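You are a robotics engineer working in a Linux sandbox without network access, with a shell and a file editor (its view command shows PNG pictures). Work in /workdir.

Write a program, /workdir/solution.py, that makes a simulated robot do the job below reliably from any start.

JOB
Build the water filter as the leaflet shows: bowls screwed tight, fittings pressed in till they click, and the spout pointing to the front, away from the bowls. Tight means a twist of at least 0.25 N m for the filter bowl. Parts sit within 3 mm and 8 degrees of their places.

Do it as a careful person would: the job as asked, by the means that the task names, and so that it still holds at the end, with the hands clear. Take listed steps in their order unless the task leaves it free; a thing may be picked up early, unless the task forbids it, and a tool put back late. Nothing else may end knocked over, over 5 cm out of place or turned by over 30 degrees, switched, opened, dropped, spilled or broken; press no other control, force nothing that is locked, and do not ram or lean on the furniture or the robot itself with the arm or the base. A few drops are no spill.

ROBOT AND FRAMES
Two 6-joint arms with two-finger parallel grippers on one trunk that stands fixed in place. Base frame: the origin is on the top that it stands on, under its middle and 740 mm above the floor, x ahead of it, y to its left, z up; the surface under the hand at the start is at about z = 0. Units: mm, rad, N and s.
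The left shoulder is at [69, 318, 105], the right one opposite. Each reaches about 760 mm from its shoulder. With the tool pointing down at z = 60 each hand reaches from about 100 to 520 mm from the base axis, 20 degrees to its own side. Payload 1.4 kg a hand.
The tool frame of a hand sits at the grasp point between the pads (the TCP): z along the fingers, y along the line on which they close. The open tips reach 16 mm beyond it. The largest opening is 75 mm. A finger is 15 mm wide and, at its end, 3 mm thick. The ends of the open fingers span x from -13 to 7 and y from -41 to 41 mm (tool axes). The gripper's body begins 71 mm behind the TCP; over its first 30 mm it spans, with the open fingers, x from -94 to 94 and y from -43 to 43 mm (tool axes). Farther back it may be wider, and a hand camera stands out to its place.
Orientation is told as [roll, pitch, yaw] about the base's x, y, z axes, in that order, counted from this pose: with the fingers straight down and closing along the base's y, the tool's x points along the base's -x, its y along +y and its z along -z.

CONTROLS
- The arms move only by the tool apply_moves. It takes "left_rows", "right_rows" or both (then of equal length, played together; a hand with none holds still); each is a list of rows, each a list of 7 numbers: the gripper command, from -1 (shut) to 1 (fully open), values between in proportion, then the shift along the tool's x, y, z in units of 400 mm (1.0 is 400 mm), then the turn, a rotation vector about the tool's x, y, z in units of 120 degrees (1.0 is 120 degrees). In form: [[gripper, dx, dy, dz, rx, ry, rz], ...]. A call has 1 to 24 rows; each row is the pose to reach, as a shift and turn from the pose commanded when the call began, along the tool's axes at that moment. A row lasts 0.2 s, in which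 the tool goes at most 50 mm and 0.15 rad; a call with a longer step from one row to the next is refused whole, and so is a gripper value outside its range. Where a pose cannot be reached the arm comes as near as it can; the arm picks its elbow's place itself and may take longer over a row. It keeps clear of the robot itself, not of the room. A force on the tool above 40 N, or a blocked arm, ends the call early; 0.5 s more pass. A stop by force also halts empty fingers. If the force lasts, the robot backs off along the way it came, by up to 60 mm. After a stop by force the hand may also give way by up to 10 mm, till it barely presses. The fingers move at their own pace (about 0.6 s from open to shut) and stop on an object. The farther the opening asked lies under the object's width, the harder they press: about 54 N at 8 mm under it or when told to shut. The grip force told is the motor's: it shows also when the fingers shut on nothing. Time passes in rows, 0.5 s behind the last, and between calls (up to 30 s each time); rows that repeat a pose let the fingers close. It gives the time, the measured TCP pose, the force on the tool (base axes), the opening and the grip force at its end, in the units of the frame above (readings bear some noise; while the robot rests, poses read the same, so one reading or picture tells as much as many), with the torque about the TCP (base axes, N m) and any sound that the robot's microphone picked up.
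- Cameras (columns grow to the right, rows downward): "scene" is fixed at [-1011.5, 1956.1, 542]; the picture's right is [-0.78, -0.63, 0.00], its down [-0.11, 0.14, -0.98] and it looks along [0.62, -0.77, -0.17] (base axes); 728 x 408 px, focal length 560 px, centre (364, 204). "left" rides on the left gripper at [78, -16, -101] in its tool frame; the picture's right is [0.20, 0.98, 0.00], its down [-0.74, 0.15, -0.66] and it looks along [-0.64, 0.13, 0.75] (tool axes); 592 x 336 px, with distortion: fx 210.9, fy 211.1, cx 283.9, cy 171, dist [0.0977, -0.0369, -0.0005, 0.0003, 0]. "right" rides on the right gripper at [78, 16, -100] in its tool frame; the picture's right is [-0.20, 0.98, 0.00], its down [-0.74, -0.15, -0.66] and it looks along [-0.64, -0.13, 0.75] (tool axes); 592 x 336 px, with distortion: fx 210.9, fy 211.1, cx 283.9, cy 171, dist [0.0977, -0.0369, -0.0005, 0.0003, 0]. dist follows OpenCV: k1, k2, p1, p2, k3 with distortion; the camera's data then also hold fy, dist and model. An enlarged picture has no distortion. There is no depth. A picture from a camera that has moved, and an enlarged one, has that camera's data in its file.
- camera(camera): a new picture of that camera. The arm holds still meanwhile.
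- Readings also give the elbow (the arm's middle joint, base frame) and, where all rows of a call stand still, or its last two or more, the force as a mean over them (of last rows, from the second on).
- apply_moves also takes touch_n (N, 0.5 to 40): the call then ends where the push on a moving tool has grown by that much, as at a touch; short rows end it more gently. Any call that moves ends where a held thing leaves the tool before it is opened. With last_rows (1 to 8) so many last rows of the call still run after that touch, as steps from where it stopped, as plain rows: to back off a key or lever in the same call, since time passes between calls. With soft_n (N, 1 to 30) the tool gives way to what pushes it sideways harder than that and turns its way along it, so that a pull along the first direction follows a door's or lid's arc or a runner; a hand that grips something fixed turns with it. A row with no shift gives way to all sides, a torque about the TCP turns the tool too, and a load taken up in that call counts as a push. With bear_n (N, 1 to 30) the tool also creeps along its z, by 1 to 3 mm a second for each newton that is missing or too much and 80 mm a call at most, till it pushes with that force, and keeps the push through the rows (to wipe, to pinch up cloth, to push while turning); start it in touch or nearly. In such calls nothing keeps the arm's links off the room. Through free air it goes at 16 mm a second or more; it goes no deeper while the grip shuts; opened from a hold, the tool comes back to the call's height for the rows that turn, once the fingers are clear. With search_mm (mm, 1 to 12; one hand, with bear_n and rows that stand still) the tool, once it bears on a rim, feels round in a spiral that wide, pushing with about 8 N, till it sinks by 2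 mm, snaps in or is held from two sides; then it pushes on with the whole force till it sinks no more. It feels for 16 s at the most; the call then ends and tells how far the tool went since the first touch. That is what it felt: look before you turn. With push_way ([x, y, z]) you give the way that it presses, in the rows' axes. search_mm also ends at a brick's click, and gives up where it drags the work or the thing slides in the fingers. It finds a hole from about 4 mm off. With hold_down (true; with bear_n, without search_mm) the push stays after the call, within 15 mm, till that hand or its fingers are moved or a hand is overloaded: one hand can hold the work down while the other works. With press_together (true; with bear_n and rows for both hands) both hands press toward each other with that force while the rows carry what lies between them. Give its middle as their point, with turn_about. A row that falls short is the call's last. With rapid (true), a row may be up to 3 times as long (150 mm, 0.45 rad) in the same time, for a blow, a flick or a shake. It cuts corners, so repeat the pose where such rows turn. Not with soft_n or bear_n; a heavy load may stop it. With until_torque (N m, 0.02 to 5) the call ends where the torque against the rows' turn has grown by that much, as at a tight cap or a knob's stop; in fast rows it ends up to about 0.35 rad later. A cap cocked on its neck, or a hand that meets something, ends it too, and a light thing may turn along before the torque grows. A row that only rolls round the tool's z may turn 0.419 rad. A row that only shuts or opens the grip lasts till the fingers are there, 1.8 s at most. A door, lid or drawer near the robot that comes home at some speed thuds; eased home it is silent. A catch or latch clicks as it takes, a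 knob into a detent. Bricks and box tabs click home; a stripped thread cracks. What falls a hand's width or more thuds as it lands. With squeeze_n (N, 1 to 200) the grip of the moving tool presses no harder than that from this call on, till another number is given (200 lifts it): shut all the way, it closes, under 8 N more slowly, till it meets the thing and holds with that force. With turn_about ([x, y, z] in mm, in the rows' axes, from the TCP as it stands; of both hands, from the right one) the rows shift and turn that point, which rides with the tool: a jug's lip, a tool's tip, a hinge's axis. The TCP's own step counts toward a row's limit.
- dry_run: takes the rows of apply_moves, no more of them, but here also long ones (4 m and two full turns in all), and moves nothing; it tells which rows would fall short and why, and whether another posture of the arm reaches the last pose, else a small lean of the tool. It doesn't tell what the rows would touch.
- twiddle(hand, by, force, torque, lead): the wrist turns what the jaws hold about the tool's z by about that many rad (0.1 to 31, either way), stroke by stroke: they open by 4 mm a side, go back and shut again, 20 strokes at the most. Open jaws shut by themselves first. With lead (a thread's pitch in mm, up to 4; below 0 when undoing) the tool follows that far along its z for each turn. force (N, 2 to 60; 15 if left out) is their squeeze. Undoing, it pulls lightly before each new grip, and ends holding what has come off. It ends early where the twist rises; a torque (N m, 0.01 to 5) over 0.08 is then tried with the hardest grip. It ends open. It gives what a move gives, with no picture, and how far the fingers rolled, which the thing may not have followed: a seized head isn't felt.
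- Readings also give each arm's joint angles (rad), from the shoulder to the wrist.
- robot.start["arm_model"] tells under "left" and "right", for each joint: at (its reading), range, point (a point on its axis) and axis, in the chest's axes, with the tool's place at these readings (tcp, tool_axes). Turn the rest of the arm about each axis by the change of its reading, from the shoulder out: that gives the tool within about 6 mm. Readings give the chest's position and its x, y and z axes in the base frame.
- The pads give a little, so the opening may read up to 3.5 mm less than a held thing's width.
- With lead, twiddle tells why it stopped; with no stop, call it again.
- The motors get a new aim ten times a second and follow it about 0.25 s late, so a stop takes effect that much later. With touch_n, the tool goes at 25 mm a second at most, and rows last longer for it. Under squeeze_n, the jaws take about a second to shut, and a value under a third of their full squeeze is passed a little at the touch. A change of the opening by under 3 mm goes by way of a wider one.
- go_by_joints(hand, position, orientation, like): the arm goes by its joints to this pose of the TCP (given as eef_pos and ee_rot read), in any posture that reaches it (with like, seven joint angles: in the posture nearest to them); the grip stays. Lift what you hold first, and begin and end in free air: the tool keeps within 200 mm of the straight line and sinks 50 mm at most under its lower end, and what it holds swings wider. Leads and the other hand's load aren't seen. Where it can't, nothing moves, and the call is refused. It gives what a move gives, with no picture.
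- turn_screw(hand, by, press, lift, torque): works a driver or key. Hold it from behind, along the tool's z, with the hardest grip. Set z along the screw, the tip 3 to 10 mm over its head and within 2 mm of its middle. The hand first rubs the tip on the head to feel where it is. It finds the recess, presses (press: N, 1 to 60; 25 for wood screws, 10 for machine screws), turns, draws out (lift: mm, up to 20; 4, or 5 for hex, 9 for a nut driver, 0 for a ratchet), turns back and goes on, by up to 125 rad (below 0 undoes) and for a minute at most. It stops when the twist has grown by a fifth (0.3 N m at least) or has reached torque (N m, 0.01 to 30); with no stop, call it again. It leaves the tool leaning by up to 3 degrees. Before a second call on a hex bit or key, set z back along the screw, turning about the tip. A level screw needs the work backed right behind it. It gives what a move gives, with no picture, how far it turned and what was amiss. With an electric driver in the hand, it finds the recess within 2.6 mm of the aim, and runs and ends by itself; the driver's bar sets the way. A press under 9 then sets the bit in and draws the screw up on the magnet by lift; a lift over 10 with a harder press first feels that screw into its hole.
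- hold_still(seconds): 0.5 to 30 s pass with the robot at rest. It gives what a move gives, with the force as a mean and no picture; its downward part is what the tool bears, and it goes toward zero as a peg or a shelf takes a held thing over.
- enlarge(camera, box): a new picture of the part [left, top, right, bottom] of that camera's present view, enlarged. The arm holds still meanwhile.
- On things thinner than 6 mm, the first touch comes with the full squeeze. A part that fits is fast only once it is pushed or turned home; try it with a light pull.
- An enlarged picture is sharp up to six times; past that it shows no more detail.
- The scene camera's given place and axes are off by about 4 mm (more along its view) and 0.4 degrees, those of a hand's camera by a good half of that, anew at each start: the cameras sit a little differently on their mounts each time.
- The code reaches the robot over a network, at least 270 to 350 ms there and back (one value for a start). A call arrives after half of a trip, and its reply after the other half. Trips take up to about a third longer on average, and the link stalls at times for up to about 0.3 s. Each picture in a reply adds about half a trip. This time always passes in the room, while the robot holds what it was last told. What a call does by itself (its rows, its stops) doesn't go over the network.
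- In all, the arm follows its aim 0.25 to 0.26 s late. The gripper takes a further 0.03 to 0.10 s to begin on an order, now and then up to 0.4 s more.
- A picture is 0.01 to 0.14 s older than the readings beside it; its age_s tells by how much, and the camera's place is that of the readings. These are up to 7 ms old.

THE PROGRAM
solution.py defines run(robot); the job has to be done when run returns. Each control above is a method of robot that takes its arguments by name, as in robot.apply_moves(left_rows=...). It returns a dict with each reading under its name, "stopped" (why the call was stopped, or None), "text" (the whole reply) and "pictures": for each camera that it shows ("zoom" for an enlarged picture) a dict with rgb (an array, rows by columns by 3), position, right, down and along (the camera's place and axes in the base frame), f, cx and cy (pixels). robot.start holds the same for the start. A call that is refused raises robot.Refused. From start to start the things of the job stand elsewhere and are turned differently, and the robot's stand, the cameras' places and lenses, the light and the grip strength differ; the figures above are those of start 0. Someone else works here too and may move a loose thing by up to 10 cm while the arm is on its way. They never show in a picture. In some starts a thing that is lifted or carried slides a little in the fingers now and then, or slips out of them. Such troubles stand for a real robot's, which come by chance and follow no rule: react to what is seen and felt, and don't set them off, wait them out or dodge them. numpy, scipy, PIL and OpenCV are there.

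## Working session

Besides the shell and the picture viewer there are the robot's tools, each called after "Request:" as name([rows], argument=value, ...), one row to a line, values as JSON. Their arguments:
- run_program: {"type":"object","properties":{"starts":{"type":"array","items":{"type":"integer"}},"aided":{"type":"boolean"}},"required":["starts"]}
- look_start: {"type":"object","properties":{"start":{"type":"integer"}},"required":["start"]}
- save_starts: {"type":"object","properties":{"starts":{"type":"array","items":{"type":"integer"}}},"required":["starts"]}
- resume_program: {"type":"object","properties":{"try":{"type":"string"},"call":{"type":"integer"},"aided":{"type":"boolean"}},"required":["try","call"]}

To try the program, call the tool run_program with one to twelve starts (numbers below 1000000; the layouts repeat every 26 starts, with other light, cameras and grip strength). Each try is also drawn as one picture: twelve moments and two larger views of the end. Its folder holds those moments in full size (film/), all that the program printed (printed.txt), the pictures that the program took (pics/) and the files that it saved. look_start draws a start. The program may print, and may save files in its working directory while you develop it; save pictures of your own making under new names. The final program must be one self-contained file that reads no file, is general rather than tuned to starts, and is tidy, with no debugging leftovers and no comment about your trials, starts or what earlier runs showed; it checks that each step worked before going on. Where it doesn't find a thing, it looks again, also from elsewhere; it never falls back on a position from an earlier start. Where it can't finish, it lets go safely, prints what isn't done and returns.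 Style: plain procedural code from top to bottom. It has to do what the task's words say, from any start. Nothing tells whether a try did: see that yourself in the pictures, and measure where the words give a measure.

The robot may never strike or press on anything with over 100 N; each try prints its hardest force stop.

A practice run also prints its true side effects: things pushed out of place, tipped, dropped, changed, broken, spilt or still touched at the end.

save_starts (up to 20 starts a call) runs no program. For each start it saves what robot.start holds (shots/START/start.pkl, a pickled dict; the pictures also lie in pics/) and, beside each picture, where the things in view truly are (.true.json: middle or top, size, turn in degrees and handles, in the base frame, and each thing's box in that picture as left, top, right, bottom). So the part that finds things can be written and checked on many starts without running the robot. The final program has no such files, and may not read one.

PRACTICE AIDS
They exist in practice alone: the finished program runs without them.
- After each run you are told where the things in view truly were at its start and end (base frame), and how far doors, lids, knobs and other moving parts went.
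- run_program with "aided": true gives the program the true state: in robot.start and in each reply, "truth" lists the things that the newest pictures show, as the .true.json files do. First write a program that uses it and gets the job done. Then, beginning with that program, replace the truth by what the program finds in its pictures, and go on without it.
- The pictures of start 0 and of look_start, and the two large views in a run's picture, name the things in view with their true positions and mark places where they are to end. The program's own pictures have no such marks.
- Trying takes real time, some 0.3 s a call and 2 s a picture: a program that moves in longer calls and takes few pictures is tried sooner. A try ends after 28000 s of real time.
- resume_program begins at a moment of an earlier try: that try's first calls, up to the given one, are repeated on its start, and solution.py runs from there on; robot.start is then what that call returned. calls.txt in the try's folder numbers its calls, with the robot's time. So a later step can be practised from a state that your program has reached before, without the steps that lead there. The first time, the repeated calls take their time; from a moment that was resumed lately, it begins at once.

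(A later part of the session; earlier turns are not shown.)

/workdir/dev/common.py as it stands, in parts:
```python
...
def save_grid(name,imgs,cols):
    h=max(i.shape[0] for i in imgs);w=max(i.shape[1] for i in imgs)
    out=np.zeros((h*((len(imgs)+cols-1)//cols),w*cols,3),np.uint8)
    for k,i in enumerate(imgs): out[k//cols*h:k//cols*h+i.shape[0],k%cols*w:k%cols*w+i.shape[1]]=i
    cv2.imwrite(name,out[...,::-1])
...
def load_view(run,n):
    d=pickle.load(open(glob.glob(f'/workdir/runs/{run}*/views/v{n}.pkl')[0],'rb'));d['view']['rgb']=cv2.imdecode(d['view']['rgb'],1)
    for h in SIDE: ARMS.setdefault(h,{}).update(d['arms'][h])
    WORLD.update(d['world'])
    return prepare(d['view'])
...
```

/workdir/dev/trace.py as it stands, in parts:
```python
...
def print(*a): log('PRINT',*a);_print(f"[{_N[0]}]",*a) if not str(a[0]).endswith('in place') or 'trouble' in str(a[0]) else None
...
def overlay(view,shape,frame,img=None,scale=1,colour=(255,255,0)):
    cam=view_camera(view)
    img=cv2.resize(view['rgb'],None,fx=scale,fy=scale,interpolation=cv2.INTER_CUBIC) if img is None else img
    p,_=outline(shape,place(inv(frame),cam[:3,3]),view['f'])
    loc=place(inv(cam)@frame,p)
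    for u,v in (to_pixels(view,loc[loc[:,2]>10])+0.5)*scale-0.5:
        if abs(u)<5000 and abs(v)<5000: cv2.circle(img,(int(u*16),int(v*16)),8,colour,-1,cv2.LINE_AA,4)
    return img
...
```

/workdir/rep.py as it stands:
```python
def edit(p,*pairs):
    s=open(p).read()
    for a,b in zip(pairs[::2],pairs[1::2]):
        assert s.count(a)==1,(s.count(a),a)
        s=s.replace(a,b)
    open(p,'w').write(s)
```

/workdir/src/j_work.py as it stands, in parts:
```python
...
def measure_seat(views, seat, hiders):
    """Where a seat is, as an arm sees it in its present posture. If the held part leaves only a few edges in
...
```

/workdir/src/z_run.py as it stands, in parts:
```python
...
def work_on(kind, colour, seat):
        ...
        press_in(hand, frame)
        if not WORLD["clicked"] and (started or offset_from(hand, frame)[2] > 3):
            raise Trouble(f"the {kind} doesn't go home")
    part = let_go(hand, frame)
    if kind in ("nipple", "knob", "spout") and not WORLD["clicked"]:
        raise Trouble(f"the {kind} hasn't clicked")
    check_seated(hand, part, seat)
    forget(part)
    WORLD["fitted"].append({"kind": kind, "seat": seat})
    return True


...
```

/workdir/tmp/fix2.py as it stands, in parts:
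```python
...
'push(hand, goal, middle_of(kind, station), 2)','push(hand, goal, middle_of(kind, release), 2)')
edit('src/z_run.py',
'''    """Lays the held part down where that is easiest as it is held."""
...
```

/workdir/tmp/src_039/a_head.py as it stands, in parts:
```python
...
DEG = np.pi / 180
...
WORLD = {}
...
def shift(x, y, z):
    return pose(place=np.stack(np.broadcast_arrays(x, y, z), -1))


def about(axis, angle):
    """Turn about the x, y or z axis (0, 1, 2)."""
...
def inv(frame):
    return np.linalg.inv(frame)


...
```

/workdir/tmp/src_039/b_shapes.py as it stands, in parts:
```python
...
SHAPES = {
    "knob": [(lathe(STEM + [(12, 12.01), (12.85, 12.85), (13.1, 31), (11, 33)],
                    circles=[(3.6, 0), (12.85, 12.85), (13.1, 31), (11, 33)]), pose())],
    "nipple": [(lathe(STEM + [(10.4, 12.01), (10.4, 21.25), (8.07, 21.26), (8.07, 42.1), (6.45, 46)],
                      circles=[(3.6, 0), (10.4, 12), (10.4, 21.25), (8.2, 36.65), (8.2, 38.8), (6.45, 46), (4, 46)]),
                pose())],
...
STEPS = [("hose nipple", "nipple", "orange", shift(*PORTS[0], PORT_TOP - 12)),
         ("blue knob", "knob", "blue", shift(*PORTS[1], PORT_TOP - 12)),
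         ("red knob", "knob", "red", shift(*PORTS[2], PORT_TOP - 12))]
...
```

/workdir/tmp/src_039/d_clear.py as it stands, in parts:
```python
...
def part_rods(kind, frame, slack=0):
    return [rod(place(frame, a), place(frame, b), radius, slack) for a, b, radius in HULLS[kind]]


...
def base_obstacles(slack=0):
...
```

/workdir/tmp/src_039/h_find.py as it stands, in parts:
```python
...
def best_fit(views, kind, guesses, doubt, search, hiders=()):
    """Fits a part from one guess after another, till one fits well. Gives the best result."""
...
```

```bash
cd /workdir && cat src/i_plan.py
```

```text
# ---------------------------------------------------------------- choosing grasps
# The fingers close square to a part's axis. A grasp is a grip, a lean about the closing line and a
# spin about the part's axis.

# Height of the pinch on the axis, the pinch's x and z in the tool's frame, and how good that grip is.
GRIPS = {"knob": [(23, 0, 5, 1), (24, 1, 9, 0.8)],
         "nipple": [(34, 0, 7, 1), (33, 1, 10.5, 0.8)],
         "ring": [(2.2, 2, 11, 1), (2.2, 2, 13.5, 0.6)],
         "cartridge": [(66, -1, 0, 1), (72, 0, 4, 0.8), (45, 0, 3, 0.7)],
         "bowl": [(76, -1, 0, 1), (90, -1, 0, 0.8), (55, 0, 0, 0.7)],
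         "spout": [(95, -1, 2, 1), (78, 0, 5, 0.9), (78, 1, 9.5, 0.7), (60, 1, 9.5, 0.8)]}
WIDTH = {"knob": 26, "nipple": 16, "ring": 55, "cartridge": 36, "bowl": 54, "spout": 12}
BEST_LEAN = {"knob": 20, "nipple": 20, "ring": 20, "cartridge": 20, "bowl": 35, "spout": 20}
# For each grip, the lean beyond which a ring is seen edge-on, and a bowl's mouth leaves the picture.
MOST_LEAN = {"ring": (36, 36), "bowl": (51, 44, 59)}
# How far over its seat a part hangs clear.
RISE = {"knob": 20, "nipple": 20, "ring": 40, "cartridge": 28, "bowl": 106, "spout": 20}
# How far over its seat a part meets the opening.
ENTRY = {"knob": 12, "nipple": 12, "ring": 18, "cartridge": 19.8, "bowl": 13.5, "spout": 12}
RING_DROP = 6
# The radius of table that a part needs to be laid down.
FOOTPRINT = {"knob": 30, "nipple": 30, "ring": 35, "cartridge": 45, "bowl": 50, "spout": 75}
STEADY_RESTS = {kind: [RESTS[kind][k] for k in rests] for kind, rests in {
    "knob": [2], "nipple": [2], "ring": [2], "cartridge": [0, 1], "bowl": [0, 2], "spout": [1, 2]}.items()}
LEANS = np.arange(-175, 181, 7.5) * DEG
SPINS = np.arange(0, 360, 10) * DEG
BACK_OFF = 65
GAP = 17


def grasps(kind):
    """Tool poses in the part's frame, by grip, lean and spin."""
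    return np.array([about(2, SPINS) @ (shift(0, 0, height) @ about(1, -LEANS) @ DOWN @ shift(-x, 0, -z))[:, None]
                     for height, x, z, _ in GRIPS[kind]])


def rate(hand, kind, tools, rise, obstacles):
    """How well (0 to 1) the open hand can come to each tool pose, and rise from it."""
    flat = tools.reshape(-1, 4, 4)
    worth = np.zeros(len(flat))
    down = np.nonzero(flat[:, 2, 2] < -0.2)[0]
    path = ([flat[down] @ shift(0, 0, -BACK_OFF * share) for share in (0, 0.25, 0.6, 1)]
            + [shift(0, 0, rise * share) @ flat[down] for share in (0.5, 1)])
    q = joints_for(hand, np.array(path))
    room = joint_room(hand, q).min(0)
    good = np.nonzero((room > 0.04) & (np.abs(q - q[0]).max((0, 2)) < 0.9))[0]
    least = np.full(len(good), 16.0)
    for waypoint in q:
        if len(good):
            least = np.minimum(least, clearance(hand, waypoint[good], WIDTH[kind] + GAP, obstacles, limit=16))
            good, least = good[least > 2], least[least > 2]
    worth[down[good]] = np.sqrt(np.clip(room[good] / 0.3, 0, 1) * (least - 2) / 14)
    for posture in (posture for whose, posture in WORLD["shunned"] if whose == hand):
        worth[down[good]] *= 1 - 0.8 * np.exp(-((q[:, good] - posture) ** 2).sum(-1).min(0) / 0.4 ** 2)
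    return worth.reshape(tools.shape[:-2])


def station_obstacles(hand, part, frame):
    """What a hand has to avoid while it takes or leaves a part at a pose."""
    return thing_obstacles(part, 7) + robot_obstacles(hand, parked) + part_rods(part["kind"], frame, 5)


def station_worth(hand, part, frame, rise):
    return rate(hand, part["kind"], frame @ grasps(part["kind"]), rise, station_obstacles(hand, part, frame))


def release_pose(kind, seat):
    """Where a part is let go: a ring a little above its seat."""
    return WORLD["base"] @ seat @ shift(0, 0, RING_DROP * (kind == "ring"))


def seat_worth(hand, part, seat):
    """The worth of each grasp at the seat. A bowl needs room to turn."""
    kind = part["kind"]
    worth = station_worth(hand, part, release_pose(kind, seat), RISE[kind])
    strokes = (5, 8, 11, 14) if kind == "bowl" else (1, 3)
    return np.mean([ndimage.minimum_filter1d(worth, size, mode="wrap") for size in strokes], 0)


def join(kind, at_start, at_end, to_seat):
    """The worth of each grasp for a move from one station to another."""
    at_end = at_end if kind == "spout" else at_end.max(2, keepdims=True)
    liking = np.outer([grip[3] for grip in GRIPS[kind]], np.ones(len(LEANS)))
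    if to_seat:
        liking *= np.exp(-0.5 * ((LEANS / DEG - BEST_LEAN[kind]) / 45) ** 2)
    if to_seat and kind in MOST_LEAN:
        liking *= np.where(np.greater.outer(MOST_LEAN[kind], np.abs(LEANS) / DEG), 1, 0.05)
    return at_start * at_end * liking[..., None]


def best_plan(part, hand, worth, station=None):
    """A plan: the part, the hand, the best of the grasps, and where to lay the part down if not at its seat."""
    worth = worth * RANDOM.lognormal(0, WORLD["variety"], worth.shape)
    return {"worth": worth.max(), "part": part, "hand": hand, "station": station,
            "grasp": grasps(part["kind"])[np.unravel_index(worth.argmax(), worth.shape)]}


def best_of(plans):
    return max(plans, key=lambda plan: plan["worth"], default={"worth": 0.0})


def direct_plan(part, at_seat):
    """The best way to take a part straight to its seat. Both ends of a lying cartridge are alike."""
    plans = []
    for _ in range(2 if part["kind"] == "cartridge" and abs(part["pose"][2, 2]) < 0.5 else 1):
        if plans:
            part["pose"] = upended(part["kind"], part["pose"])
        plans += [dict(best_plan(part, hand, join(part["kind"], station_worth(hand, part, part["pose"], 25),
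                                                  at_seat[hand], True)), pose=part["pose"]) for hand in SIDE]
    part["pose"] = best_of(plans)["pose"]
    return best_of(plans)


def free_stations(part):
    """Poses in which a part can be laid down on the bare table, away from everything and in easy reach."""
    spots = np.array(list(itertools.product(np.arange(120, 481, 15), np.arange(-300, 601, 15), [25.0])))
    room = np.min([distances(spots, thing) for thing in thing_obstacles(part)[1:] + feet_obstacles()], 0)
    room = np.minimum(room, KDTree(WORLD["clutter"]).query(spots[:, :2])[0])
    reach = np.hypot(spots[:, 0] - 60, np.abs(spots[:, 1]) - 300)
    worth = np.minimum(room, 120) - 0.2 * np.abs(reach - 320) - 1000 * (room < FOOTPRINT[part["kind"]] + 10)
    stations = []
    for _ in range(4):
        best = worth.argmax()
        for rest, headings in STEADY_RESTS[part["kind"]] if worth[best] > -500 else ():
            stations += [shift(*spots[best, :2], 0) @ about(2, turn * DEG) @ rest
                         for turn in range(0, 360, 30 if headings > 1 else 360)]
        worth[np.linalg.norm(spots - spots[best], axis=1) < 130] = -1000
    return stations


def port_stations(seat):
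    """The spout can wait in its port, not yet pressed in, with any heading that clears the bowls."""
    frames = WORLD["base"] @ seat @ about(2, np.arange(15, 360, 15) * DEG)
    behind_ports = base_obstacles()[len(PORTS) + 1:]
    return [frame for frame in frames if is_free("spout", frame @ shift(0, 0, 2), behind_ports, -8)]


def detour_plan(part, at_seat, stations):
    """The best way to put a part down so that it can be taken to its seat from there."""
    kind, best = part["kind"], {"worth": 0.0}
    at_start = {hand: station_worth(hand, part, part["pose"], 25) for hand in SIDE}
    for station in stations if any(worth.any() for worth in at_start.values()) else ():
        there = {hand: station_worth(hand, part, station, 25) for hand in SIDE}
        onward = max(join(kind, there[hand], at_seat[hand], True).max() for hand in SIDE)
        for hand in SIDE:
            worth = join(kind, at_start[hand], there[hand], False)
            best = best_of([best, best_plan(part, hand, worth * onward / (worth + onward + 1e-9), station)])
    return best


def own_plan(parts, seat, leeway):
    """The best way to take one of some like parts straight to a seat or, if that is poor, by a detour.
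    The arm may come nearer than usual to the robot's own body by the leeway; the controller guards that."""
    WORLD["leeway"] = leeway
    at_seat = {hand: seat_worth(hand, parts[0], seat) for hand in SIDE}
    plan = best_of(direct_plan(part, at_seat) for part in parts)
    for part in parts if plan["worth"] < 0.12 else ():
        stations = port_stations(seat) if part["kind"] == "spout" else free_stations(part)
        detour = detour_plan(part, at_seat, stations)
        plan = best_of([plan, dict(detour, worth=0.7 * detour["worth"])])
    WORLD["leeway"] = 0
    return plan


def plan_step(kind, colour, seat):
    """The next move for a step: with its own part if there is a fair one, else a neighbour out of the way."""
    parts = [part for part in WORLD["loose"] if (part["kind"], part["colour"]) == (kind, colour)]
    if not parts:
        raise Trouble(f"no {colour} {kind} was found")
    parts = [part for part in parts if is_over(part["pose"], seat)] or parts
    for leeway in (0, 4, 9):
        plan = own_plan(parts, seat, leeway)
        if plan["worth"] > 0.025:
            return plan

    def gap(other):
        return np.linalg.norm(middle_of(kind, parts[0]["pose"]) - middle_of(other["kind"], other["pose"]))
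    for other in sorted((other for other in WORLD["loose"] if 0 < gap(other) < 150), key=gap):
        anyhow = dict.fromkeys(SIDE, np.ones(grasps(other["kind"]).shape[:3]))
        aside = detour_plan(other, anyhow, free_stations(other))
        if aside["worth"] > 0.05:
            return aside
    if plan["worth"] == 0:
        raise Trouble(f"there is no way to take the {kind}")
    return plan


def is_over(frame, seat):
    return np.hypot(*(inv(WORLD["base"] @ seat) @ frame)[:2, 3]) < 25


def is_started(frame, kind, seat):
    """Whether a part at this pose has entered its seat. A spout can't be turned once it has clicked, so it
    counts only if it points the right way."""
    local = inv(WORLD["base"] @ seat) @ frame
    return (np.hypot(*local[:2, 3]) < 12 and local[2, 3] < ENTRY[kind] - 1 and local[2, 2] > 0.95
            and (kind != "spout" or abs(spin_of(local)) < 4 * DEG))
```

```bash
cd /workdir && python3 - <<'E'
from rep import edit
edit('src/z_run.py','''    WORLD["fitted"].append({"kind": kind, "seat": seat})
    return True''','''    WORLD["fitted"].append({"kind": kind, "seat": seat})
    WORLD["last_spot"] = None
    return True''')
E
./build.sh dev/trace.py; cat vw.py; cat D.py; ./tr.sh 039_start109 236 400 | cut -c1-190 | grep -v "^  #" | head -90
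```

```text
# vw.py run n1 n2 ... : overlays of the best fits
from D import *
run=sys.argv[1];imgs=[]
for n in sys.argv[2:]:
    v=load_view(run,n);img=v['rgb'].copy();f=glob.glob(f'/workdir/runs/{run}*/views/f{n}.pkl')
    if f:
        for c,(sh,fr,s) in zip([(255,255,0),(0,255,255),(0,255,0)],pickle.load(open(f[0],'rb')).values()): img=overlay(v,sh,fr,img,colour=c)
    cv2.putText(img,n,(5,20),0,0.7,(255,0,255),2);imgs.append(img)
save_grid('tmp/v.png',imgs,2 if len(imgs)<=6 else 3)
import glob as _g
for _f in sorted(_g.glob('/workdir/src/*.py'))+['/workdir/dev/common.py']:
    exec(compile(open(_f).read(),_f,'exec'))
LAG [0,3,1,-2,0,0]
ENTER False [-0.5  0.1 -1.5]
AT [-3,1.5,23.7,-0.6,0.3,-40] seat off [0.5,-0.3,0.9]
ENTER True [-0.1 -0.3 -4.2]
check_seated right ring
BEST ring 0.39 250 [0.1,1.1,6.5,-3.5,0.7,-0]
look_around 50 2
BEST ring 0.39 232 [0.4,-0.7,3.5,0.4,-3,0.1]
PRINT trouble: the ring isn't in its place
recover
CHECKPOINT 260 ring red
look_around 110 4
MATCH ring 0.000 None
LOOSE bowl/blu(353,-158,52|0)0.00 bowl/blu(445,-180,51|0)0.00 bowl/blu(244,-180,53|0)0.00 cart/whi(424,289,43|0)0.00 cart/bla(519,325,42|1)0.00 cart/ora(275,324,41|0)0.00 spou/chr(170,-187,5
survey
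SHARE ring 0.53 [416.4   1.1  44.8] tilt 1 
MATCH ring 0.050 [416.4   1.1  44.8]
look_around 50 2
SHARE ring 0.37 [412.9   0.3  45.9] tilt 0 close
SHARE ring 0.41 [412.7   0.1  44.8] tilt 1 close
LOOSE bowl/blu(353,-158,52|0)0.00 bowl/blu(445,-180,51|0)0.00 bowl/blu(244,-180,53|0)0.00 cart/whi(424,289,43|0)0.00 cart/bla(519,325,42|1)0.00 cart/ora(275,324,41|0)0.00 spou/chr(170,-187,5
PLAN ring red ring 0.63 right lean 20 z 13 from [412.7   0.1  42.6] station None
take right ring
BEST ring 0.43 122 [4.2,8.3,-6,-1.4,-0.4,0.7]
BEST ring 0.49 52 [3.3,4.8,-2.4,0.5,-0.6,-0.8]
LAG [0,3,1,-3,0,0]
LAG [0,3,1,-3,-1,-1]
lift right
bring_over right 40
line_up right 18
AT [1.4,-0.7,23.6,-0.3,-0.1,50.2] seat off [-0,0.1,1]
LAG [0,3,0,-1,1,0]
ENTER False [ 0.9  1.1 -2.4]
AT [-1.5,4.4,29.3,1.3,-0.2,50.5] seat off [0.1,-0.3,0.4]
ENTER False [-0.1  0.1 -1.2]
AT [-0.9,-0.4,23.5,-3.5,2.1,50.6] seat off [-0.2,-0.6,0.4]
ENTER True [ 0.7 -1.1 -5.7]
check_seated right ring
BEST ring 0.50 259 [-0.9,-2.8,0.3,1.3,4.6,-0.2]
look_around 50 2
BEST ring 0.33 222 [2.7,-2,4.5,-1.3,0,0.1]
PRINT trouble: the ring isn't in its place
recover
CHECKPOINT 368 ring red
look_around 110 4
MATCH ring 0.000 None
LOOSE bowl/blu(353,-158,52|0)0.00 bowl/blu(445,-180,51|0)0.00 bowl/blu(244,-180,53|0)0.00 cart/whi(424,289,43|0)0.00 cart/bla(519,325,42|1)0.00 cart/ora(275,324,41|0)0.00 spou/chr(170,-187,5
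survey
```

```bash
cd /workdir && cat src/a_head.py src/b_shapes.py && python3 vw.py 039_start109 257 260 366 368
```

```text
"""Builds the water filter as its leaflet shows.

Order: nipple and knobs, seal rings, cartridges, bowls, spout. The arms first calibrate themselves on
the filter base, whose shape is known. All places are then measured with the hand cameras, by fitting
the outlines of the parts to the pictures. Units: mm, rad, N. Poses are 4 x 4 matrices.
"""
import itertools

import cv2
import numpy as np
from scipy import ndimage
from scipy.sparse.csgraph import dijkstra
from scipy.spatial import KDTree
from scipy.spatial.transform import Rotation

DEG = np.pi / 180
SIDE = {"left": 1, "right": -1}
ARMS = {}
WORLD = {}
RANDOM = np.random.default_rng(0)


class Trouble(Exception):
    """A step didn't work."""


def first(items):
    return items[0]


# ---------------------------------------------------------------- poses

def pose(turn=np.eye(3), place=(0, 0, 0)):
    turn, place = np.asarray(turn, float), np.asarray(place, float)
    out = np.zeros(np.broadcast_shapes(turn.shape[:-2], place.shape[:-1]) + (4, 4))
    out[..., :3, :3], out[..., :3, 3], out[..., 3, 3] = turn, place, 1
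    return out


def shift(x, y, z):
    return pose(place=np.stack(np.broadcast_arrays(x, y, z), -1))


def about(axis, angle):
    """Turn about the x, y or z axis (0, 1, 2)."""
    i, j = (axis + 1) % 3, (axis + 2) % 3
    out = np.zeros(np.shape(angle) + (4, 4)) + np.eye(4)
    out[..., i, i] = out[..., j, j] = np.cos(angle)
    out[..., j, i], out[..., i, j] = np.sin(angle), -np.sin(angle)
    return out


def inv(frame):
    return np.linalg.inv(frame)


def place(frame, points):
    return np.asarray(points) @ np.swapaxes(frame[..., :3, :3], -1, -2) + (
        frame[..., None, :3, 3] if frame.ndim > 2 else frame[:3, 3])


def from_six(six):
    return pose(cv2.Rodrigues(np.array(six[3:], float))[0], six[:3])


def to_six(frame):
    return np.r_[frame[:3, 3], Rotation.from_matrix(frame[:3, :3]).as_rotvec()]


def unit(vector):
    return vector / np.linalg.norm(vector, axis=-1, keepdims=True)


def frame_along(start, end):
    """A frame at start whose z points to end."""
    z = unit(np.subtract(end, start, dtype=float))
    x = unit(np.cross(np.eye(3)[np.abs(z).argmin()], z))
    return pose(np.stack([x, np.cross(z, x), z], 1), start)


def spin_of(frame):
    """A pose's turn about z."""
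    return np.arctan2(frame[1, 0] - frame[0, 1], frame[0, 0] + frame[1, 1])


def on_table(frame):
    return shift(*frame[:2, 3], 0) @ about(2, spin_of(frame))


# ---------------------------------------------------------------- shapes
# A shape is a list of (lathe, pose). A lathe is a turned body about z: its outer and inner profile as
# (radius, height), and the circles that show as edges in a picture.

def lathe(outer, inner=(), circles=None):
    return {"outer": np.array(outer, float), "inner": np.array(inner, float),
            "circles": list(outer) + list(inner) if circles is None else circles}


def tube(points, radius):
    return [(lathe([(radius, 0), (radius, np.linalg.norm(np.subtract(b, a)))], circles=[]), frame_along(a, b))
            for a, b in zip(points, points[1:])]


def moved(frame, shape):
    return [(body, frame @ at) for body, at in shape]


STEM = [(3.6, 0), (5, 1.5), (5, 12)]
BEND = np.arange(0, 91, 30) * DEG
HOOK = ([(0, 0, 44.5)] + [(0, -22 + 22 * np.cos(a), 103 + 22 * np.sin(a)) for a in BEND]
        + [(0, -38.4 - 12.8 * np.sin(a), 112.2 + 12.8 * np.cos(a)) for a in BEND] + [(0, -51.2, 98)])
SHAPES = {
    "knob": [(lathe(STEM + [(12, 12.01), (12.85, 12.85), (13.1, 31), (11, 33)],
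                    circles=[(3.6, 0), (12.85, 12.85), (13.1, 31), (11, 33)]), pose())],
    "nipple": [(lathe(STEM + [(10.4, 12.01), (10.4, 21.25), (8.07, 21.26), (8.07, 42.1), (6.45, 46)],
                      circles=[(3.6, 0), (10.4, 12), (10.4, 21.25), (8.2, 36.65), (8.2, 38.8), (6.45, 46), (4, 46)]),
                pose())],
    "ring": [(lathe([(27.55, 0), (27.55, 4.5)], [(23.75, 0), (23.75, 4.5)]), pose())],
    "cartridge": [(lathe([(17.9, 0), (17.9, 85)], [(9.7, 0), (7.6, 2), (7.6, 83), (9.7, 85)],
                         [(18, 0), (18, 6.7), (18, 78.3), (18, 85), (7.6, 2), (7.6, 83)]), pose())],
    "bowl": [(lathe([(27.3, 0), (27.3, 11.8)], [(23.6, 0), (23.6, 11.8)]), pose()),
             (lathe([(27, 101.1), (27, 104), (24, 107)]), pose())],
    "spout": [(lathe(STEM + [(13.6, 12.01), (13.6, 36.5), (6, 44.5)],
                     circles=[(13.6, 12), (13.6, 36.5), (6, 44.5)]), pose()),
              (lathe([(6, 0), (6, 0.1)], circles=[(6, 0)]), shift(*HOOK[-1]))] + tube(HOOK, 6),
}
# Cylinders that enclose each kind of part: (start, end, radius).
HULLS = {
    "knob": [((0, 0, 0), (0, 0, 12), 5), ((0, 0, 12), (0, 0, 33), 13)],
    "nipple": [((0, 0, 0), (0, 0, 12), 5), ((0, 0, 12), (0, 0, 21), 10.5), ((0, 0, 21), (0, 0, 46), 8.3)],
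    "ring": [((0, 0, 0), (0, 0, 4.5), 27.5)],
    "cartridge": [((0, 0, 0), (0, 0, 85), 18)],
    "bowl": [((0, 0, 0), (0, 0, 107), 27.5)],
    "spout": [((0, 0, 0), (0, 0, 12), 5), ((0, 0, 12), (0, 0, 41), 13.6)]
    + [(HOOK[a], HOOK[b], 6) for a, b in ((0, 2), (2, 4), (4, 6), (6, 9))],
}

# The filter base: x runs from IN to OUT, the ports are on the side of -y, z = 0 is the table.
DECK, PORT_TOP, HEAD_TOP, PEG_TOP, CARTRIDGE_TOP = 34.2, 47.7, 52.2, 72.0, 137.2
PORTS = [(x, -40) for x in (-132, -44, 44, 132)]
HEADS = [(x, 22) for x in (-88, 0, 88)]
PORT = lathe([(10.8, DECK), (10.8, PORT_TOP)], [(5.15, DECK), (5.15, PORT_TOP - 0.6), (6.2, PORT_TOP)],
             [(10.8, DECK), (10.8, PORT_TOP), (5.15, PORT_TOP - 0.6)])
HEAD = lathe([(23, DECK), (23, 49.4), (20.6, HEAD_TOP), (7, HEAD_TOP + 0.01), (7, 69), (5, PEG_TOP)],
             circles=[(23, DECK), (23, 49.4), (20.6, HEAD_TOP), (7, HEAD_TOP), (5, PEG_TOP)])
BASE = [(PORT, shift(x, y, 0)) for x, y in PORTS] + [(HEAD, shift(x, y, 0)) for x, y in HEADS]

# The parts in the leaflet's order: name, kind, colour, seat on the base.
STEPS = [("hose nipple", "nipple", "orange", shift(*PORTS[0], PORT_TOP - 12)),
         ("blue knob", "knob", "blue", shift(*PORTS[1], PORT_TOP - 12)),
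         ("red knob", "knob", "red", shift(*PORTS[2], PORT_TOP - 12))]
STEPS += [(f"seal ring {i + 1}", "ring", "red", shift(*HEADS[i], DECK)) for i in range(3)]
STEPS += [(f"{name} cartridge", "cartridge", colour, shift(*head, HEAD_TOP)) for name, colour, head in
          zip(("sediment", "carbon", "ceramic"), ("white", "black", "orange"), HEADS)]
STEPS += [(f"bowl {i + 1}", "bowl", "blue", shift(*HEADS[i], DECK + 4.5)) for i in range(3)]
STEPS += [("spout", "spout", "chrome", shift(*PORTS[3], PORT_TOP - 12))]


def assembly():
    """The shape of the base with the parts that are on it so far."""
    return BASE + [piece for part in WORLD["fitted"] for piece in moved(part["seat"], SHAPES[part["kind"]])]
```

View /workdir/tmp/v.png

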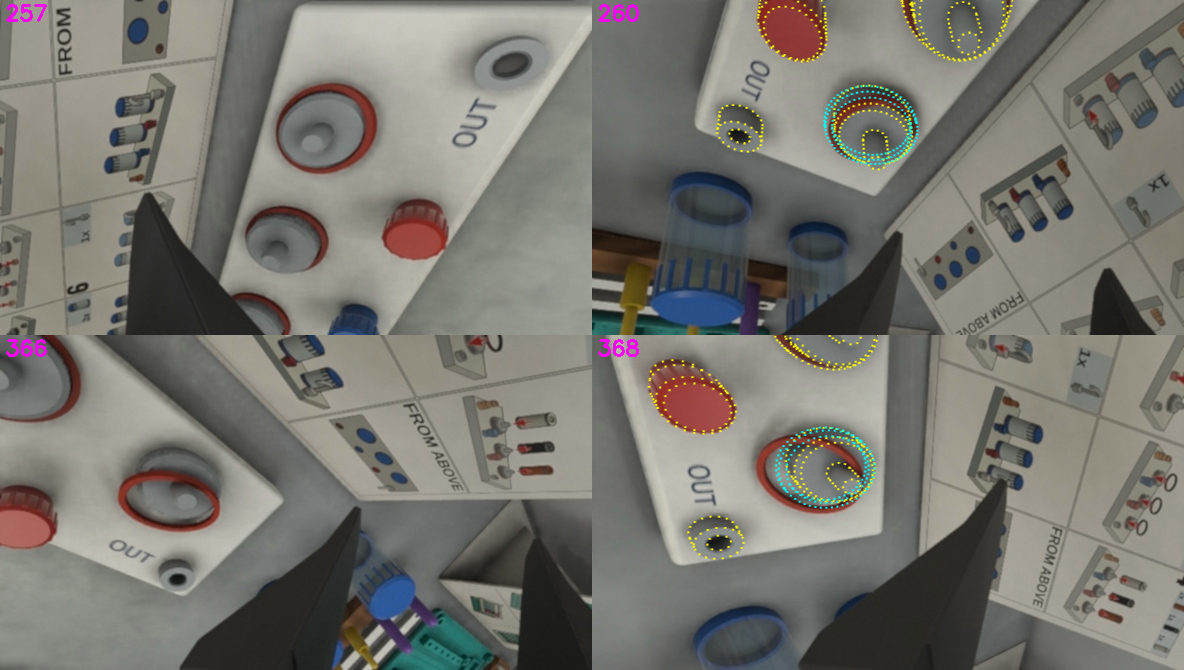

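```bash
cd /workdir && cat dev/common.py; sed -n 1,201p src/f_see.py; ls runs/039_start109/views | grep '^v' | tr '\n' ' '
```

```text
import pickle,time,json,glob,os,sys
np.set_printoptions(precision=1,suppress=True,linewidth=170)
def slim(v): return {k:x for k,x in v.items() if k not in('tone','open','colours','balanced')}
def truth_of(start):
    T={}
    for f in glob.glob(f'/workdir/shots/{start%26}/pics/*.true.json'):
        j=json.load(open(f))['things']
        for t in j: T[(t['name'],tuple(t.get('centre',t.get('top',[0]))))]=t
    return list(T.values())
def load_survey(path,robot=None):
    d=pickle.load(open(path,'rb'))
    ARMS.update(d['arms'])
    for a in ARMS.values(): a['held']=None
    WORLD.update(robot=robot,base=d['base'],fitted=[],loose=[],clicked=False,shunned=[],variety=0,doubted=[],clutter=None,sightings=d['sightings'],
                 fixtures=[block(shift(300, 100, 0), (400, 700, 145)), block(shift(700, 100, 0), (130, 700, 300))])
    return [prepare(v) for v in d['views']]
def true_to_mine(start):
    b=[t for t in truth_of(start) if t['name']=='filter base'][0]
    return WORLD['base']@inv(shift(*b['centre'][:2],0)@about(2,b['yaw']*DEG))
def overlay(view,shape,frame,img=None,scale=1,colour=(255,255,0)):
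    cam=view_camera(view)
    img=cv2.resize(view['rgb'],None,fx=scale,fy=scale,interpolation=cv2.INTER_CUBIC) if img is None else img
    p,_=outline(shape,place(inv(frame),cam[:3,3]),view['f'])
    loc=place(inv(cam)@frame,p)
    for u,v in (to_pixels(view,loc[loc[:,2]>10])+0.5)*scale-0.5:
        if abs(u)<5000 and abs(v)<5000: cv2.circle(img,(int(u*16),int(v*16)),8,colour,-1,cv2.LINE_AA,4)
    return img
def save_grid(name,imgs,cols):
    h=max(i.shape[0] for i in imgs);w=max(i.shape[1] for i in imgs)
    out=np.zeros((h*((len(imgs)+cols-1)//cols),w*cols,3),np.uint8)
    for k,i in enumerate(imgs): out[k//cols*h:k//cols*h+i.shape[0],k%cols*w:k%cols*w+i.shape[1]]=i
    cv2.imwrite(name,out[...,::-1])
def draw_world(area=None,views=None,z=20):
    area=area or chart(views,(-40,-340),(660,700))
    level(area,z,0);img=np.clip(area['planes'][6.5*round(z/6.5)]['rgb']*1.4,0,255).astype(np.uint8)[::-1,::-1].copy()
    img=cv2.resize(img,None,fx=1.7,fy=1.7);x1,y1=area['spots'][-1,-1]
    for frame,half,rnd,_ in WORLD['fixtures']+solid_things():
        if rnd: P=np.array([(half[0]*np.cos(a),half[0]*np.sin(a),s*half[2]) for a in np.arange(16)*np.pi/8 for s in(-1,1)])
        else: P=np.array(list(itertools.product(*[(-h,h) for h in half])))
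        P=place(frame,P);px=np.c_[(y1-P[:,1]),(x1-P[:,0])]*1.7/CELL
        cv2.polylines(img,[cv2.convexHull(px.astype(np.int32))],True,(255,255,0) if rnd else (255,0,255),1)
    return img
def raw_edges(shape,eye,steps):
    P=[];Dd=[]
    for (body,at),st in zip(shape,steps):
        p,d=lathe_edges(body,place(inv(at),eye),st);P.append(place(at,p));Dd.append(d@at[:3,:3].T)
    return np.vstack(P),np.vstack(Dd)
def refine_shape(make,par,free,items,doubt,rounds=4,spread0=1.5):
    """items: [view, pose]"""
    for rnd in range(rounds):
        shape=make(**par);H=np.eye(len(free))*0.3;g=np.zeros(len(free));sc=[]
        for it in items:
            v=it[0];r=fit([v],shape,it[1],doubt,1.5);it[1]=r['pose'];sc.append(r['score'])
            if r['score']<0.3: continue
            cam=view_camera(v);F=inv(cam)@it[1];eye=inv(F)[:3,3]
            steps=[max(1.0,4*np.linalg.norm(place(inv(at),eye))/v['f']) for _,at in shape]
            p,d=raw_edges(shape,eye,steps)
            rays=p[:,None]+unit(eye-p)[:,None]*np.r_[0.7,1.5:15:1.5,15:120:5][:,None];k=pick(v['open'],to_pixels(v,place(F,p)))>.99
            for body,at in shape: k&=~is_inside(body,place(inv(at),rays)).any(1)
            px=to_pixels(v,place(F,p[k]));n=unit(to_pixels(v,place(F,p[k]+.1*d[k]))-px+1e-9)[:,::-1]*[1,-1]
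            s=v['f']/np.linalg.norm(place(F,p[k]),axis=1).mean();sp=max(1,(spread0 if rnd<2 else .5)*s*.5)
            off,dis=find_edges(v,px,n,sp)
            pulls=np.stack([((to_pixels(v,place(F,p[k]+.01*e))-px)*n).sum(1) for e in np.eye(3)],1)/.01
            A=np.c_[pulls,np.cross(p[k],pulls)];B=[]
            for name in free:
                p2=raw_edges(make(**dict(par,**{name:par[name]+1e-5})),eye,steps)[0]
                B.append(((p2[k]-p[k])*pulls).sum(1)/1e-5 if len(p2)==len(p) else 0*off)
            B=np.array(B).T;w=dis/(1+4*(off/sp)**2)/sp**2
            AA=A.T@(A*w[:,None])+np.diag(1/np.square(doubt));AB=A.T@(B*w[:,None])
            H+=B.T@(B*w[:,None])-AB.T@inv(AA)@AB;g+=B.T@(w*off)-AB.T@inv(AA)@(A.T@(w*off))
        for name,x in zip(free,np.linalg.solve(H,g)): par[name]+=1.3*x
        print('%.3f'%np.mean(sc),{k:round(float(par[k]),2) for k in free})
    print('  sd',np.sqrt(np.diag(inv(H))).round(2).tolist())
    return par
def six(f): return (to_six(f)/[1,1,1,DEG,DEG,DEG]).round(1).tolist()
def load_view(run,n):
    d=pickle.load(open(glob.glob(f'/workdir/runs/{run}*/views/v{n}.pkl')[0],'rb'));d['view']['rgb']=cv2.imdecode(d['view']['rgb'],1)
    for h in SIDE: ARMS.setdefault(h,{}).update(d['arms'][h])
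    WORLD.update(d['world'])
    return prepare(d['view'])
def pinned(run,nz,nw,seat,kind,held=True):
    w=load_view(run,nw) if nw else None;v=load_view(run,nz)
    f=WORLD['base']@seat;hid=part_rods(kind,f)
    for s in (4,2,1.2,1): r=fit([v]+([w] if w else []),moved(inv(seat),BASE),f,(8,8,8,.03,.03,.03),s,hid);f=r['pose']
    return v,f
# ---------------------------------------------------------------- pictures

def camera_pose(picture):
    u, _, v = np.linalg.svd(np.stack([picture["right"], picture["down"], picture["along"]], 1))
    return pose(u @ v, picture["position"])


def lens(picture, squared):
    k = picture.get("dist", (0, 0))
    squared = np.minimum(squared, 3.2)
    return 1 + k[0] * squared + k[1] * squared ** 2


def to_pixels(view, points):
    """Points in the camera's frame to columns and rows."""
    flat = points[..., :2] / np.maximum(points[..., 2:], 1e-3)
    flat = flat * lens(view, (flat ** 2).sum(-1, keepdims=True))
    return flat * [view["f"], view.get("fy", view["f"])] + [view["cx"] - 0.5, view["cy"] - 0.5]


def to_rays(view, pixels):
    bent = (pixels - [view["cx"] - 0.5, view["cy"] - 0.5]) / [view["f"], view.get("fy", view["f"])]
    flat = bent
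    for _ in range(10):
        flat = bent / lens(view, (flat ** 2).sum(-1, keepdims=True))
    return unit(np.concatenate([flat, np.ones_like(flat[..., :1])], -1))


def pick(image, pixels, outside=0):
    """The image's values at any array of pixel places."""
    flat = np.clip(pixels.reshape(-1, 2), -9, 9999).astype(np.float32)
    padded = np.pad(flat, ((0, 512 - len(flat) % 512), (0, 0))).reshape(-1, 512, 2)
    values = cv2.remap(image, padded, None, cv2.INTER_LINEAR, borderValue=(outside,) * 4)
    return values.reshape(-1, *image.shape[2:])[:len(flat)].reshape(pixels.shape[:-1] + image.shape[2:])


def view_camera(view):
    """The true pose of the camera that took a picture, by the present calibration."""
    hand = view["hand"]
    return tool_at(hand, true_joints(ARMS[hand]["error"], view["read"])) @ camera_mount(hand)


def blank_out(mask, pixels):
    cv2.fillConvexPoly(mask, cv2.convexHull(np.clip(pixels, -9999, 9999).astype(np.int32)), 0)


def open_pixels(view, hand, opening, shape):
    """1 where the hand's own fingers and palm don't hide the room."""
    mask = np.ones(shape, np.float32)
    outline = np.array([(7, 3, 16), (-3, 3, 16), (7, 8, -10), (-27, 8, -10), (7, 23, -60), (-52, 16, -38)])
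    finger = np.vstack([outline, outline * [1, 0, 1]]) + [0, opening / 2, 0]
    palm = np.array(list(itertools.product((-95, 7), (-62, 62), (-58, -72))))
    for points in (finger, finger * [1, -1, 1], palm):
        blank_out(mask, to_pixels(view, place(inv(camera_mount(hand)), points)))
    return cv2.erode(mask, np.ones((2 * int(view["f"] / 130) + 1,) * 2))


def take_view(hand, points=None):
    """A picture from a hand's camera; with points (base frame), one enlarged around them."""
    arm, robot = ARMS[hand], WORLD["robot"]
    if points is None:
        reply = robot.camera(camera=hand)
    else:
        pixels = to_pixels(arm["lens"], place(inv(tool_now(hand) @ camera_mount(hand)), points))
        size = np.array(arm["lens"]["rgb"].shape[1::-1])
        low, high = np.clip(pixels.min(0) - 14, 0, size), np.clip(pixels.max(0) + 14, 0, size)
        half = size * np.clip(((high - low) / size).max(), 0.25, 1) / 2
        middle = np.clip((low + high) / 2, half, size - half)
        box = [int(round(value)) for value in np.r_[middle - half, middle + half]]
        reply = robot.enlarge(camera=hand, box=box)
    listen(reply)
    picture = reply["pictures"][hand if points is None else "zoom"]
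    read = solve_joints(hand, camera_pose(picture) @ inv(arm["mount"]))
    view = dict(picture, hand=hand, opening=arm["width"],
                read=(arm["read"] if np.isnan(read).any() else read) + arm["play"])
    return prepare(view)


def prepare(view):
    """Adds to a picture its unhidden part, a smoothed copy (64 steps a level), and the table's grey in that."""
    rgb = view["smooth"] = cv2.GaussianBlur(view["rgb"].astype(np.uint16) * 64 + 128, (7, 7), 0.7)
    view["open"] = open_pixels(view, view["hand"], view["opening"], rgb.shape[:2])
    pale = (view["open"] > 0) & (rgb.min(2) > 0.72 * rgb.max(2)) & (rgb[..., 1] < 1.1 * rgb[..., ::2].max(2))
    view["grey"] = np.float32(np.median(rgb[pale], 0) if pale.sum() > 500 else [9000] * 3)
    return view


def tone_of(smooth):
    """The tones in which edges are sought: colour counts twice as much as brightness."""
    return np.log(smooth + np.float32(1472)) @ np.float32(1.2 * np.eye(3) - 0.2)


# ---------------------------------------------------------------- fitting outlines

def is_inside(body, points):
    r, z, outer, inner = np.hypot(points[..., 0], points[..., 1]), points[..., 2], body["outer"], body["inner"]
    inside = (z > outer[0, 1] + 0.2) & (z < outer[-1, 1] - 0.2) & (r < np.interp(z, outer[:, 1], outer[:, 0]) - 0.2)
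    return inside & (r > np.interp(z, inner[:, 1], inner[:, 0]) + 0.2) if len(inner) else inside


def lathe_edges(body, eye, step):
    """Points and directions of a lathe's circles, and of its sides as seen from the eye."""
    points, directions = [np.zeros((0, 3))], [np.zeros((0, 3))]
    for r, z in body["circles"]:
        a = np.linspace(0, 2 * np.pi, int(np.clip(2 * np.pi * r / step, 8, 100)), endpoint=False)
        points.append(np.stack([r * np.cos(a), r * np.sin(a), 0 * a + z], 1))
        directions.append(np.stack([-np.sin(a), np.cos(a), 0 * a], 1))
    for (r0, z0), (r1, z1) in zip(body["outer"], body["outer"][1:]):
        cosine = (r0 + (r1 - r0) / (z1 - z0) * (eye[2] - z0)) / np.hypot(eye[0], eye[1])
        if z1 - z0 >= 4 and abs(cosine) < 1:
            count = int(np.clip((z1 - z0) / step, 2, 60))
            for a in np.arctan2(eye[1], eye[0]) + np.array([1, -1]) * np.arccos(cosine):
                start, end = (np.array([r * np.cos(a), r * np.sin(a), z]) for r, z in ((r0, z0), (r1, z1)))
                points.append(start + (np.arange(count)[:, None] + 0.5) / count * (end - start))
                directions.append(np.tile(unit(end - start), (count, 1)))
    return np.vstack(points), np.vstack(directions)


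def outline(shape, eye, focal):
    """The edges of a shape that it doesn't hide itself, about four pixels apart, in the shape's frame."""
    points, directions = [], []
    for body, at in shape:
        local = place(inv(at), eye)
        p, d = lathe_edges(body, local, max(1.0, 4 * np.linalg.norm(local) / focal))
        points.append(place(at, p))
        directions.append(d @ at[:3, :3].T)
    points, directions = np.vstack(points), np.vstack(directions)
    rays = points[:, None] + unit(eye - points)[:, None] * np.r_[0.7, 1.5:15:1.5, 15:120:5][:, None]
    shown = np.ones(len(points), bool)
    for body, at in shape:
        shown &= ~is_inside(body, place(inv(at), rays)).any(1)
    return points[shown], directions[shown]


def in_sight(points, eye, obstacles):
    rays = points[:, None] + (eye - points)[:, None] * np.linspace(0.02, 0.9, 28)[:, None]
    shown = np.ones(len(points), bool)
    for obstacle in obstacles:
        shown &= distances(rays, obstacle).min(1) > 0
    return shown


def find_edges(view, pixels, normals, spread):
    """Along each normal, the offset of the best edge near the pixel, and how distinct it is (0 to 1)."""
    reach = int(2.5 * spread) + 3
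    steps = np.arange(-reach, reach + 0.1, 0.5)
    lines = pixels[:, None] + normals[:, None] * steps[:, None]
    along = (normals[:, ::-1] * [1, -1])[:, None]
    lines = np.clip(np.array([lines - along, lines, lines + along]), 0, np.array(view["open"].shape[::-1]) - 1)
    tones = tone_of(pick(view["smooth"], lines)).mean(0)
    slope = np.linalg.norm(tones[:, 2:] - tones[:, :-2], axis=2)
    inner, steps = slope[:, 1:-1], steps[2:-2]
    distinct = np.where((inner >= slope[:, :-2]) & (inner > slope[:, 2:]), inner ** 2 / (inner ** 2 + 0.04 ** 2), 0)
    best = (distinct * np.sqrt(inner) * np.exp(-0.5 * (steps / spread) ** 2)).argmax(1)
    a, b, c = (slope[np.arange(len(best)), best + k] for k in range(3))
    between = np.clip(0.25 * (a - c) / np.minimum(a - 2 * b + c, -1e-6), -0.25, 0.25)
    return steps[best] + between, distinct[np.arange(len(best)), best]


def fit(views, shape, guess, doubt, search=3.0, hiders=()):
    """Moves a shape from its guessed pose till its edges lie on the pictures' edges. The doubt is the guess's
    spread along and about its own axes, search the distance in mm over which an edge is sought.
    Gives the pose, the share of edges found, their number, and the weight of the measurement."""
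    cameras = [view_camera(view) for view in views]
    six, prior, samples = np.zeros(6), np.diag(1 / np.square(doubt)), []
    for turn, share in enumerate((1, 0.8, 0.6, 0.45, 0.3, 0.15, 0, 0)):
        frame = guess @ from_six(six)
        if turn % 4 == 0:
            samples = []
            for view, camera in zip(views, cameras):
                points, directions = outline(shape, place(inv(frame), camera[:3, 3]), view["f"])
                seen = pick(view["open"], to_pixels(view, place(inv(camera) @ frame, points))) > 0.99
                seen[seen] = in_sight(place(frame, points[seen]), camera[:3, 3], hiders)
                if seen.sum() >= 6:
                    samples.append((view, inv(camera), points[seen], directions[seen]))
            if not samples:
                return {"pose": guess, "score": 0.0, "count": 0, "weight": np.zeros((6, 6))}
        rows = []
        for view, to_camera, points, directions in samples:
            local = place(to_camera @ frame, points)
            pixels = to_pixels(view, local)
            normals = unit(to_pixels(view, place(to_camera @ frame, points + 0.1 * directions)) - pixels + 1e-9)
            normals = normals[:, ::-1] * [1, -1]
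            scale = view["f"] / np.linalg.norm(local, axis=1).mean()
            least = max(1.0, 0.35 * scale)
            spread = least + share * max(search * scale - least, 0)
            offsets, distinct = find_edges(view, pixels, normals, spread)
            pulls = np.stack([((to_pixels(view, place(to_camera @ frame, points + 0.01 * e)) - pixels) * normals).sum(1)
                              for e in np.eye(3)], 1) / 0.01
            rows.append(np.c_[np.c_[pulls, np.cross(points, pulls), offsets] / spread, distinct])
        slopes, offsets, distinct = (np.vstack(rows)[:, k] for k in (slice(6), 6, 7))
        change = np.zeros(6)
        for _ in range(4):
            weights = distinct / (1 + 4 * (offsets - slopes @ change) ** 2)
            weight = slopes.T @ (slopes * weights[:, None])
            change = np.linalg.solve(weight + prior, slopes.T @ (weights * offsets) - prior @ six)
        six = to_six(from_six(six) @ from_six(change))
    found = distinct * (np.abs(offsets - slopes @ change) < 0.8)
    return {"pose": guess @ from_six(six), "score": found.mean(), "count": len(found), "weight": weight}


v104.pkl v105.pkl v108.pkl v110.pkl v114.pkl v118.pkl v119.pkl v12.pkl v13.pkl v130.pkl v131.pkl v135.pkl v137.pkl v141.pkl v143.pkl v144.pkl v15.pkl v155.pkl v156.pkl v159.pkl v16.pkl v161.pkl v165.pkl v169.pkl v170.pkl v181.pkl v182.pkl v185.pkl v187.pkl v19.pkl v193.pkl v197.pkl v198.pkl v20.pkl v205.pkl v206.pkl v212.pkl v214.pkl v22.pkl v221.pkl v225.pkl v226.pkl v23.pkl v233.pkl v234.pkl v242.pkl v243.pkl v25.pkl v252.pkl v253.pkl v257.pkl v26.pkl v260.pkl v262.pkl v264.pkl v267.pkl v269.pkl v272.pkl v274.pkl v276.pkl v278.pkl v281.pkl v283.pkl v285.pkl v287.pkl v290.pkl v292.pkl v294.pkl v296.pkl v298.pkl v30.pkl v300.pkl v302.pkl v304.pkl v309.pkl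 v312.pkl v314.pkl v317.pkl v32.pkl v320.pkl v324.pkl v326.pkl v332.pkl v335.pkl v336.pkl v343.pkl v344.pkl v35.pkl v351.pkl v352.pkl v360.pkl v361.pkl v366.pkl v368.pkl v37.pkl v371.pkl v374.pkl v377.pkl v38.pkl v380.pkl v383.pkl v385.pkl v387.pkl v389.pkl v392.pkl v394.pkl v396.pkl v398.pkl v40.pkl v401.pkl v403.pkl v405.pkl v407.pkl v409.pkl v411.pkl v413.pkl v415.pkl v418.pkl v421.pkl v423.pkl v426.pkl v428.pkl v43.pkl v430.pkl v434.pkl v436.pkl v438.pkl v44.pkl v440.pkl v443.pkl v445.pkl v447.pkl v449.pkl v451.pkl v454.pkl v457.pkl v459.pkl v461.pkl v464.pkl v466.pkl v47.pkl v470.pkl v473.pkl v475.pkl v477.pkl v480.pkl v482.pkl v485.pkl v487.pkl v489.pkl v49.pkl v491.pkl v493.pkl v495.pkl v497.pkl v499.pkl v502.pkl v504.pkl v506.pkl v508.pkl v51.pkl v510.pkl v513.pkl v517.pkl v519.pkl v52.pkl v522.pkl v524.pkl v526.pkl v529.pkl v531.pkl v533.pkl v536.pkl v538.pkl v54.pkl v541.pkl v543.pkl v545.pkl v547.pkl v549.pkl v551.pkl v553.pkl v556.pkl v558.pkl v561.pkl v563.pkl v567.pkl v570.pkl v572.pkl v574.pkl v59.pkl v60.pkl v62.pkl v63.pkl v67.pkl v68.pkl v7.pkl v70.pkl v71.pkl v73.pkl v74.pkl v76.pkl v77.pkl v79.pkl v8.pkl v80.pkl v83.pkl v86.pkl v88.pkl v92.pkl v95.pkl v96.pkl 
```

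```bash
cd /workdir && cat > t35.py <<'E'
from D import *
import time
seat=STEPS[5][3];imgs=[]
def trial(run,ns,seat):
    views=[load_view(run,n) for n in ns];kind='ring';expected=WORLD['base']@seat
    frame=measure_seat(views,seat,part_rods(kind,expected))
    g0=shift(0,0,np.array([0,4,8]))
    A=about(2,np.arange(0,360,45)*DEG)
    g1=np.concatenate([g0,A@shift(3,0,9)@about(1,14*DEG),A@shift(16,0,10)@about(1,22*DEG)])
    for name,g,d,s in(('old',g0,(1.5,1.5,3,.03,.03,.05),2.5),('new',g1,(1.5,1.5,3,.03,.03,.05),2.5),('wide',g1,(5,5,5,.15,.15,.1),4)):
        t=time.time();r=best_fit(views,kind,frame@g,d,s,base_obstacles())
        off=inv(frame)@r['pose']
        print(run,ns,name,'%.2f'%r['score'],r['count'],off[:3,3],'tilt %.0f'%(np.arccos(off[2,2].clip(-1,1))/DEG),'%.1fs'%(time.time()-t))
    for v in views: imgs.append(overlay(v,SHAPES['ring'],r['pose']))
trial('039_start109',(257,260),seat);trial('039_start109',(366,368),seat)
save_grid('tmp/v.png',imgs,2)
E
python3 t35.py
```

```text
039_start109 (257, 260) old 0.38 233 [ 0.4 -0.7  3.6] tilt 3 0.2s
039_start109 (257, 260) new 0.44 287 [-0.   1.1  9.3] tilt 13 1.6s
039_start109 (257, 260) wide 0.48 226 [-2.3  1.   1.4] tilt 15 1.6s
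039_start109 (366, 368) old 0.29 262 [-0.1 -0.6 10.9] tilt 3 0.2s
039_start109 (366, 368) new 0.37 278 [  7.6 -10.6   8.3] tilt 23 1.4s
039_start109 (366, 368) wide 0.33 289 [  1.2 -13.2  12.5] tilt 31 1.4s
```

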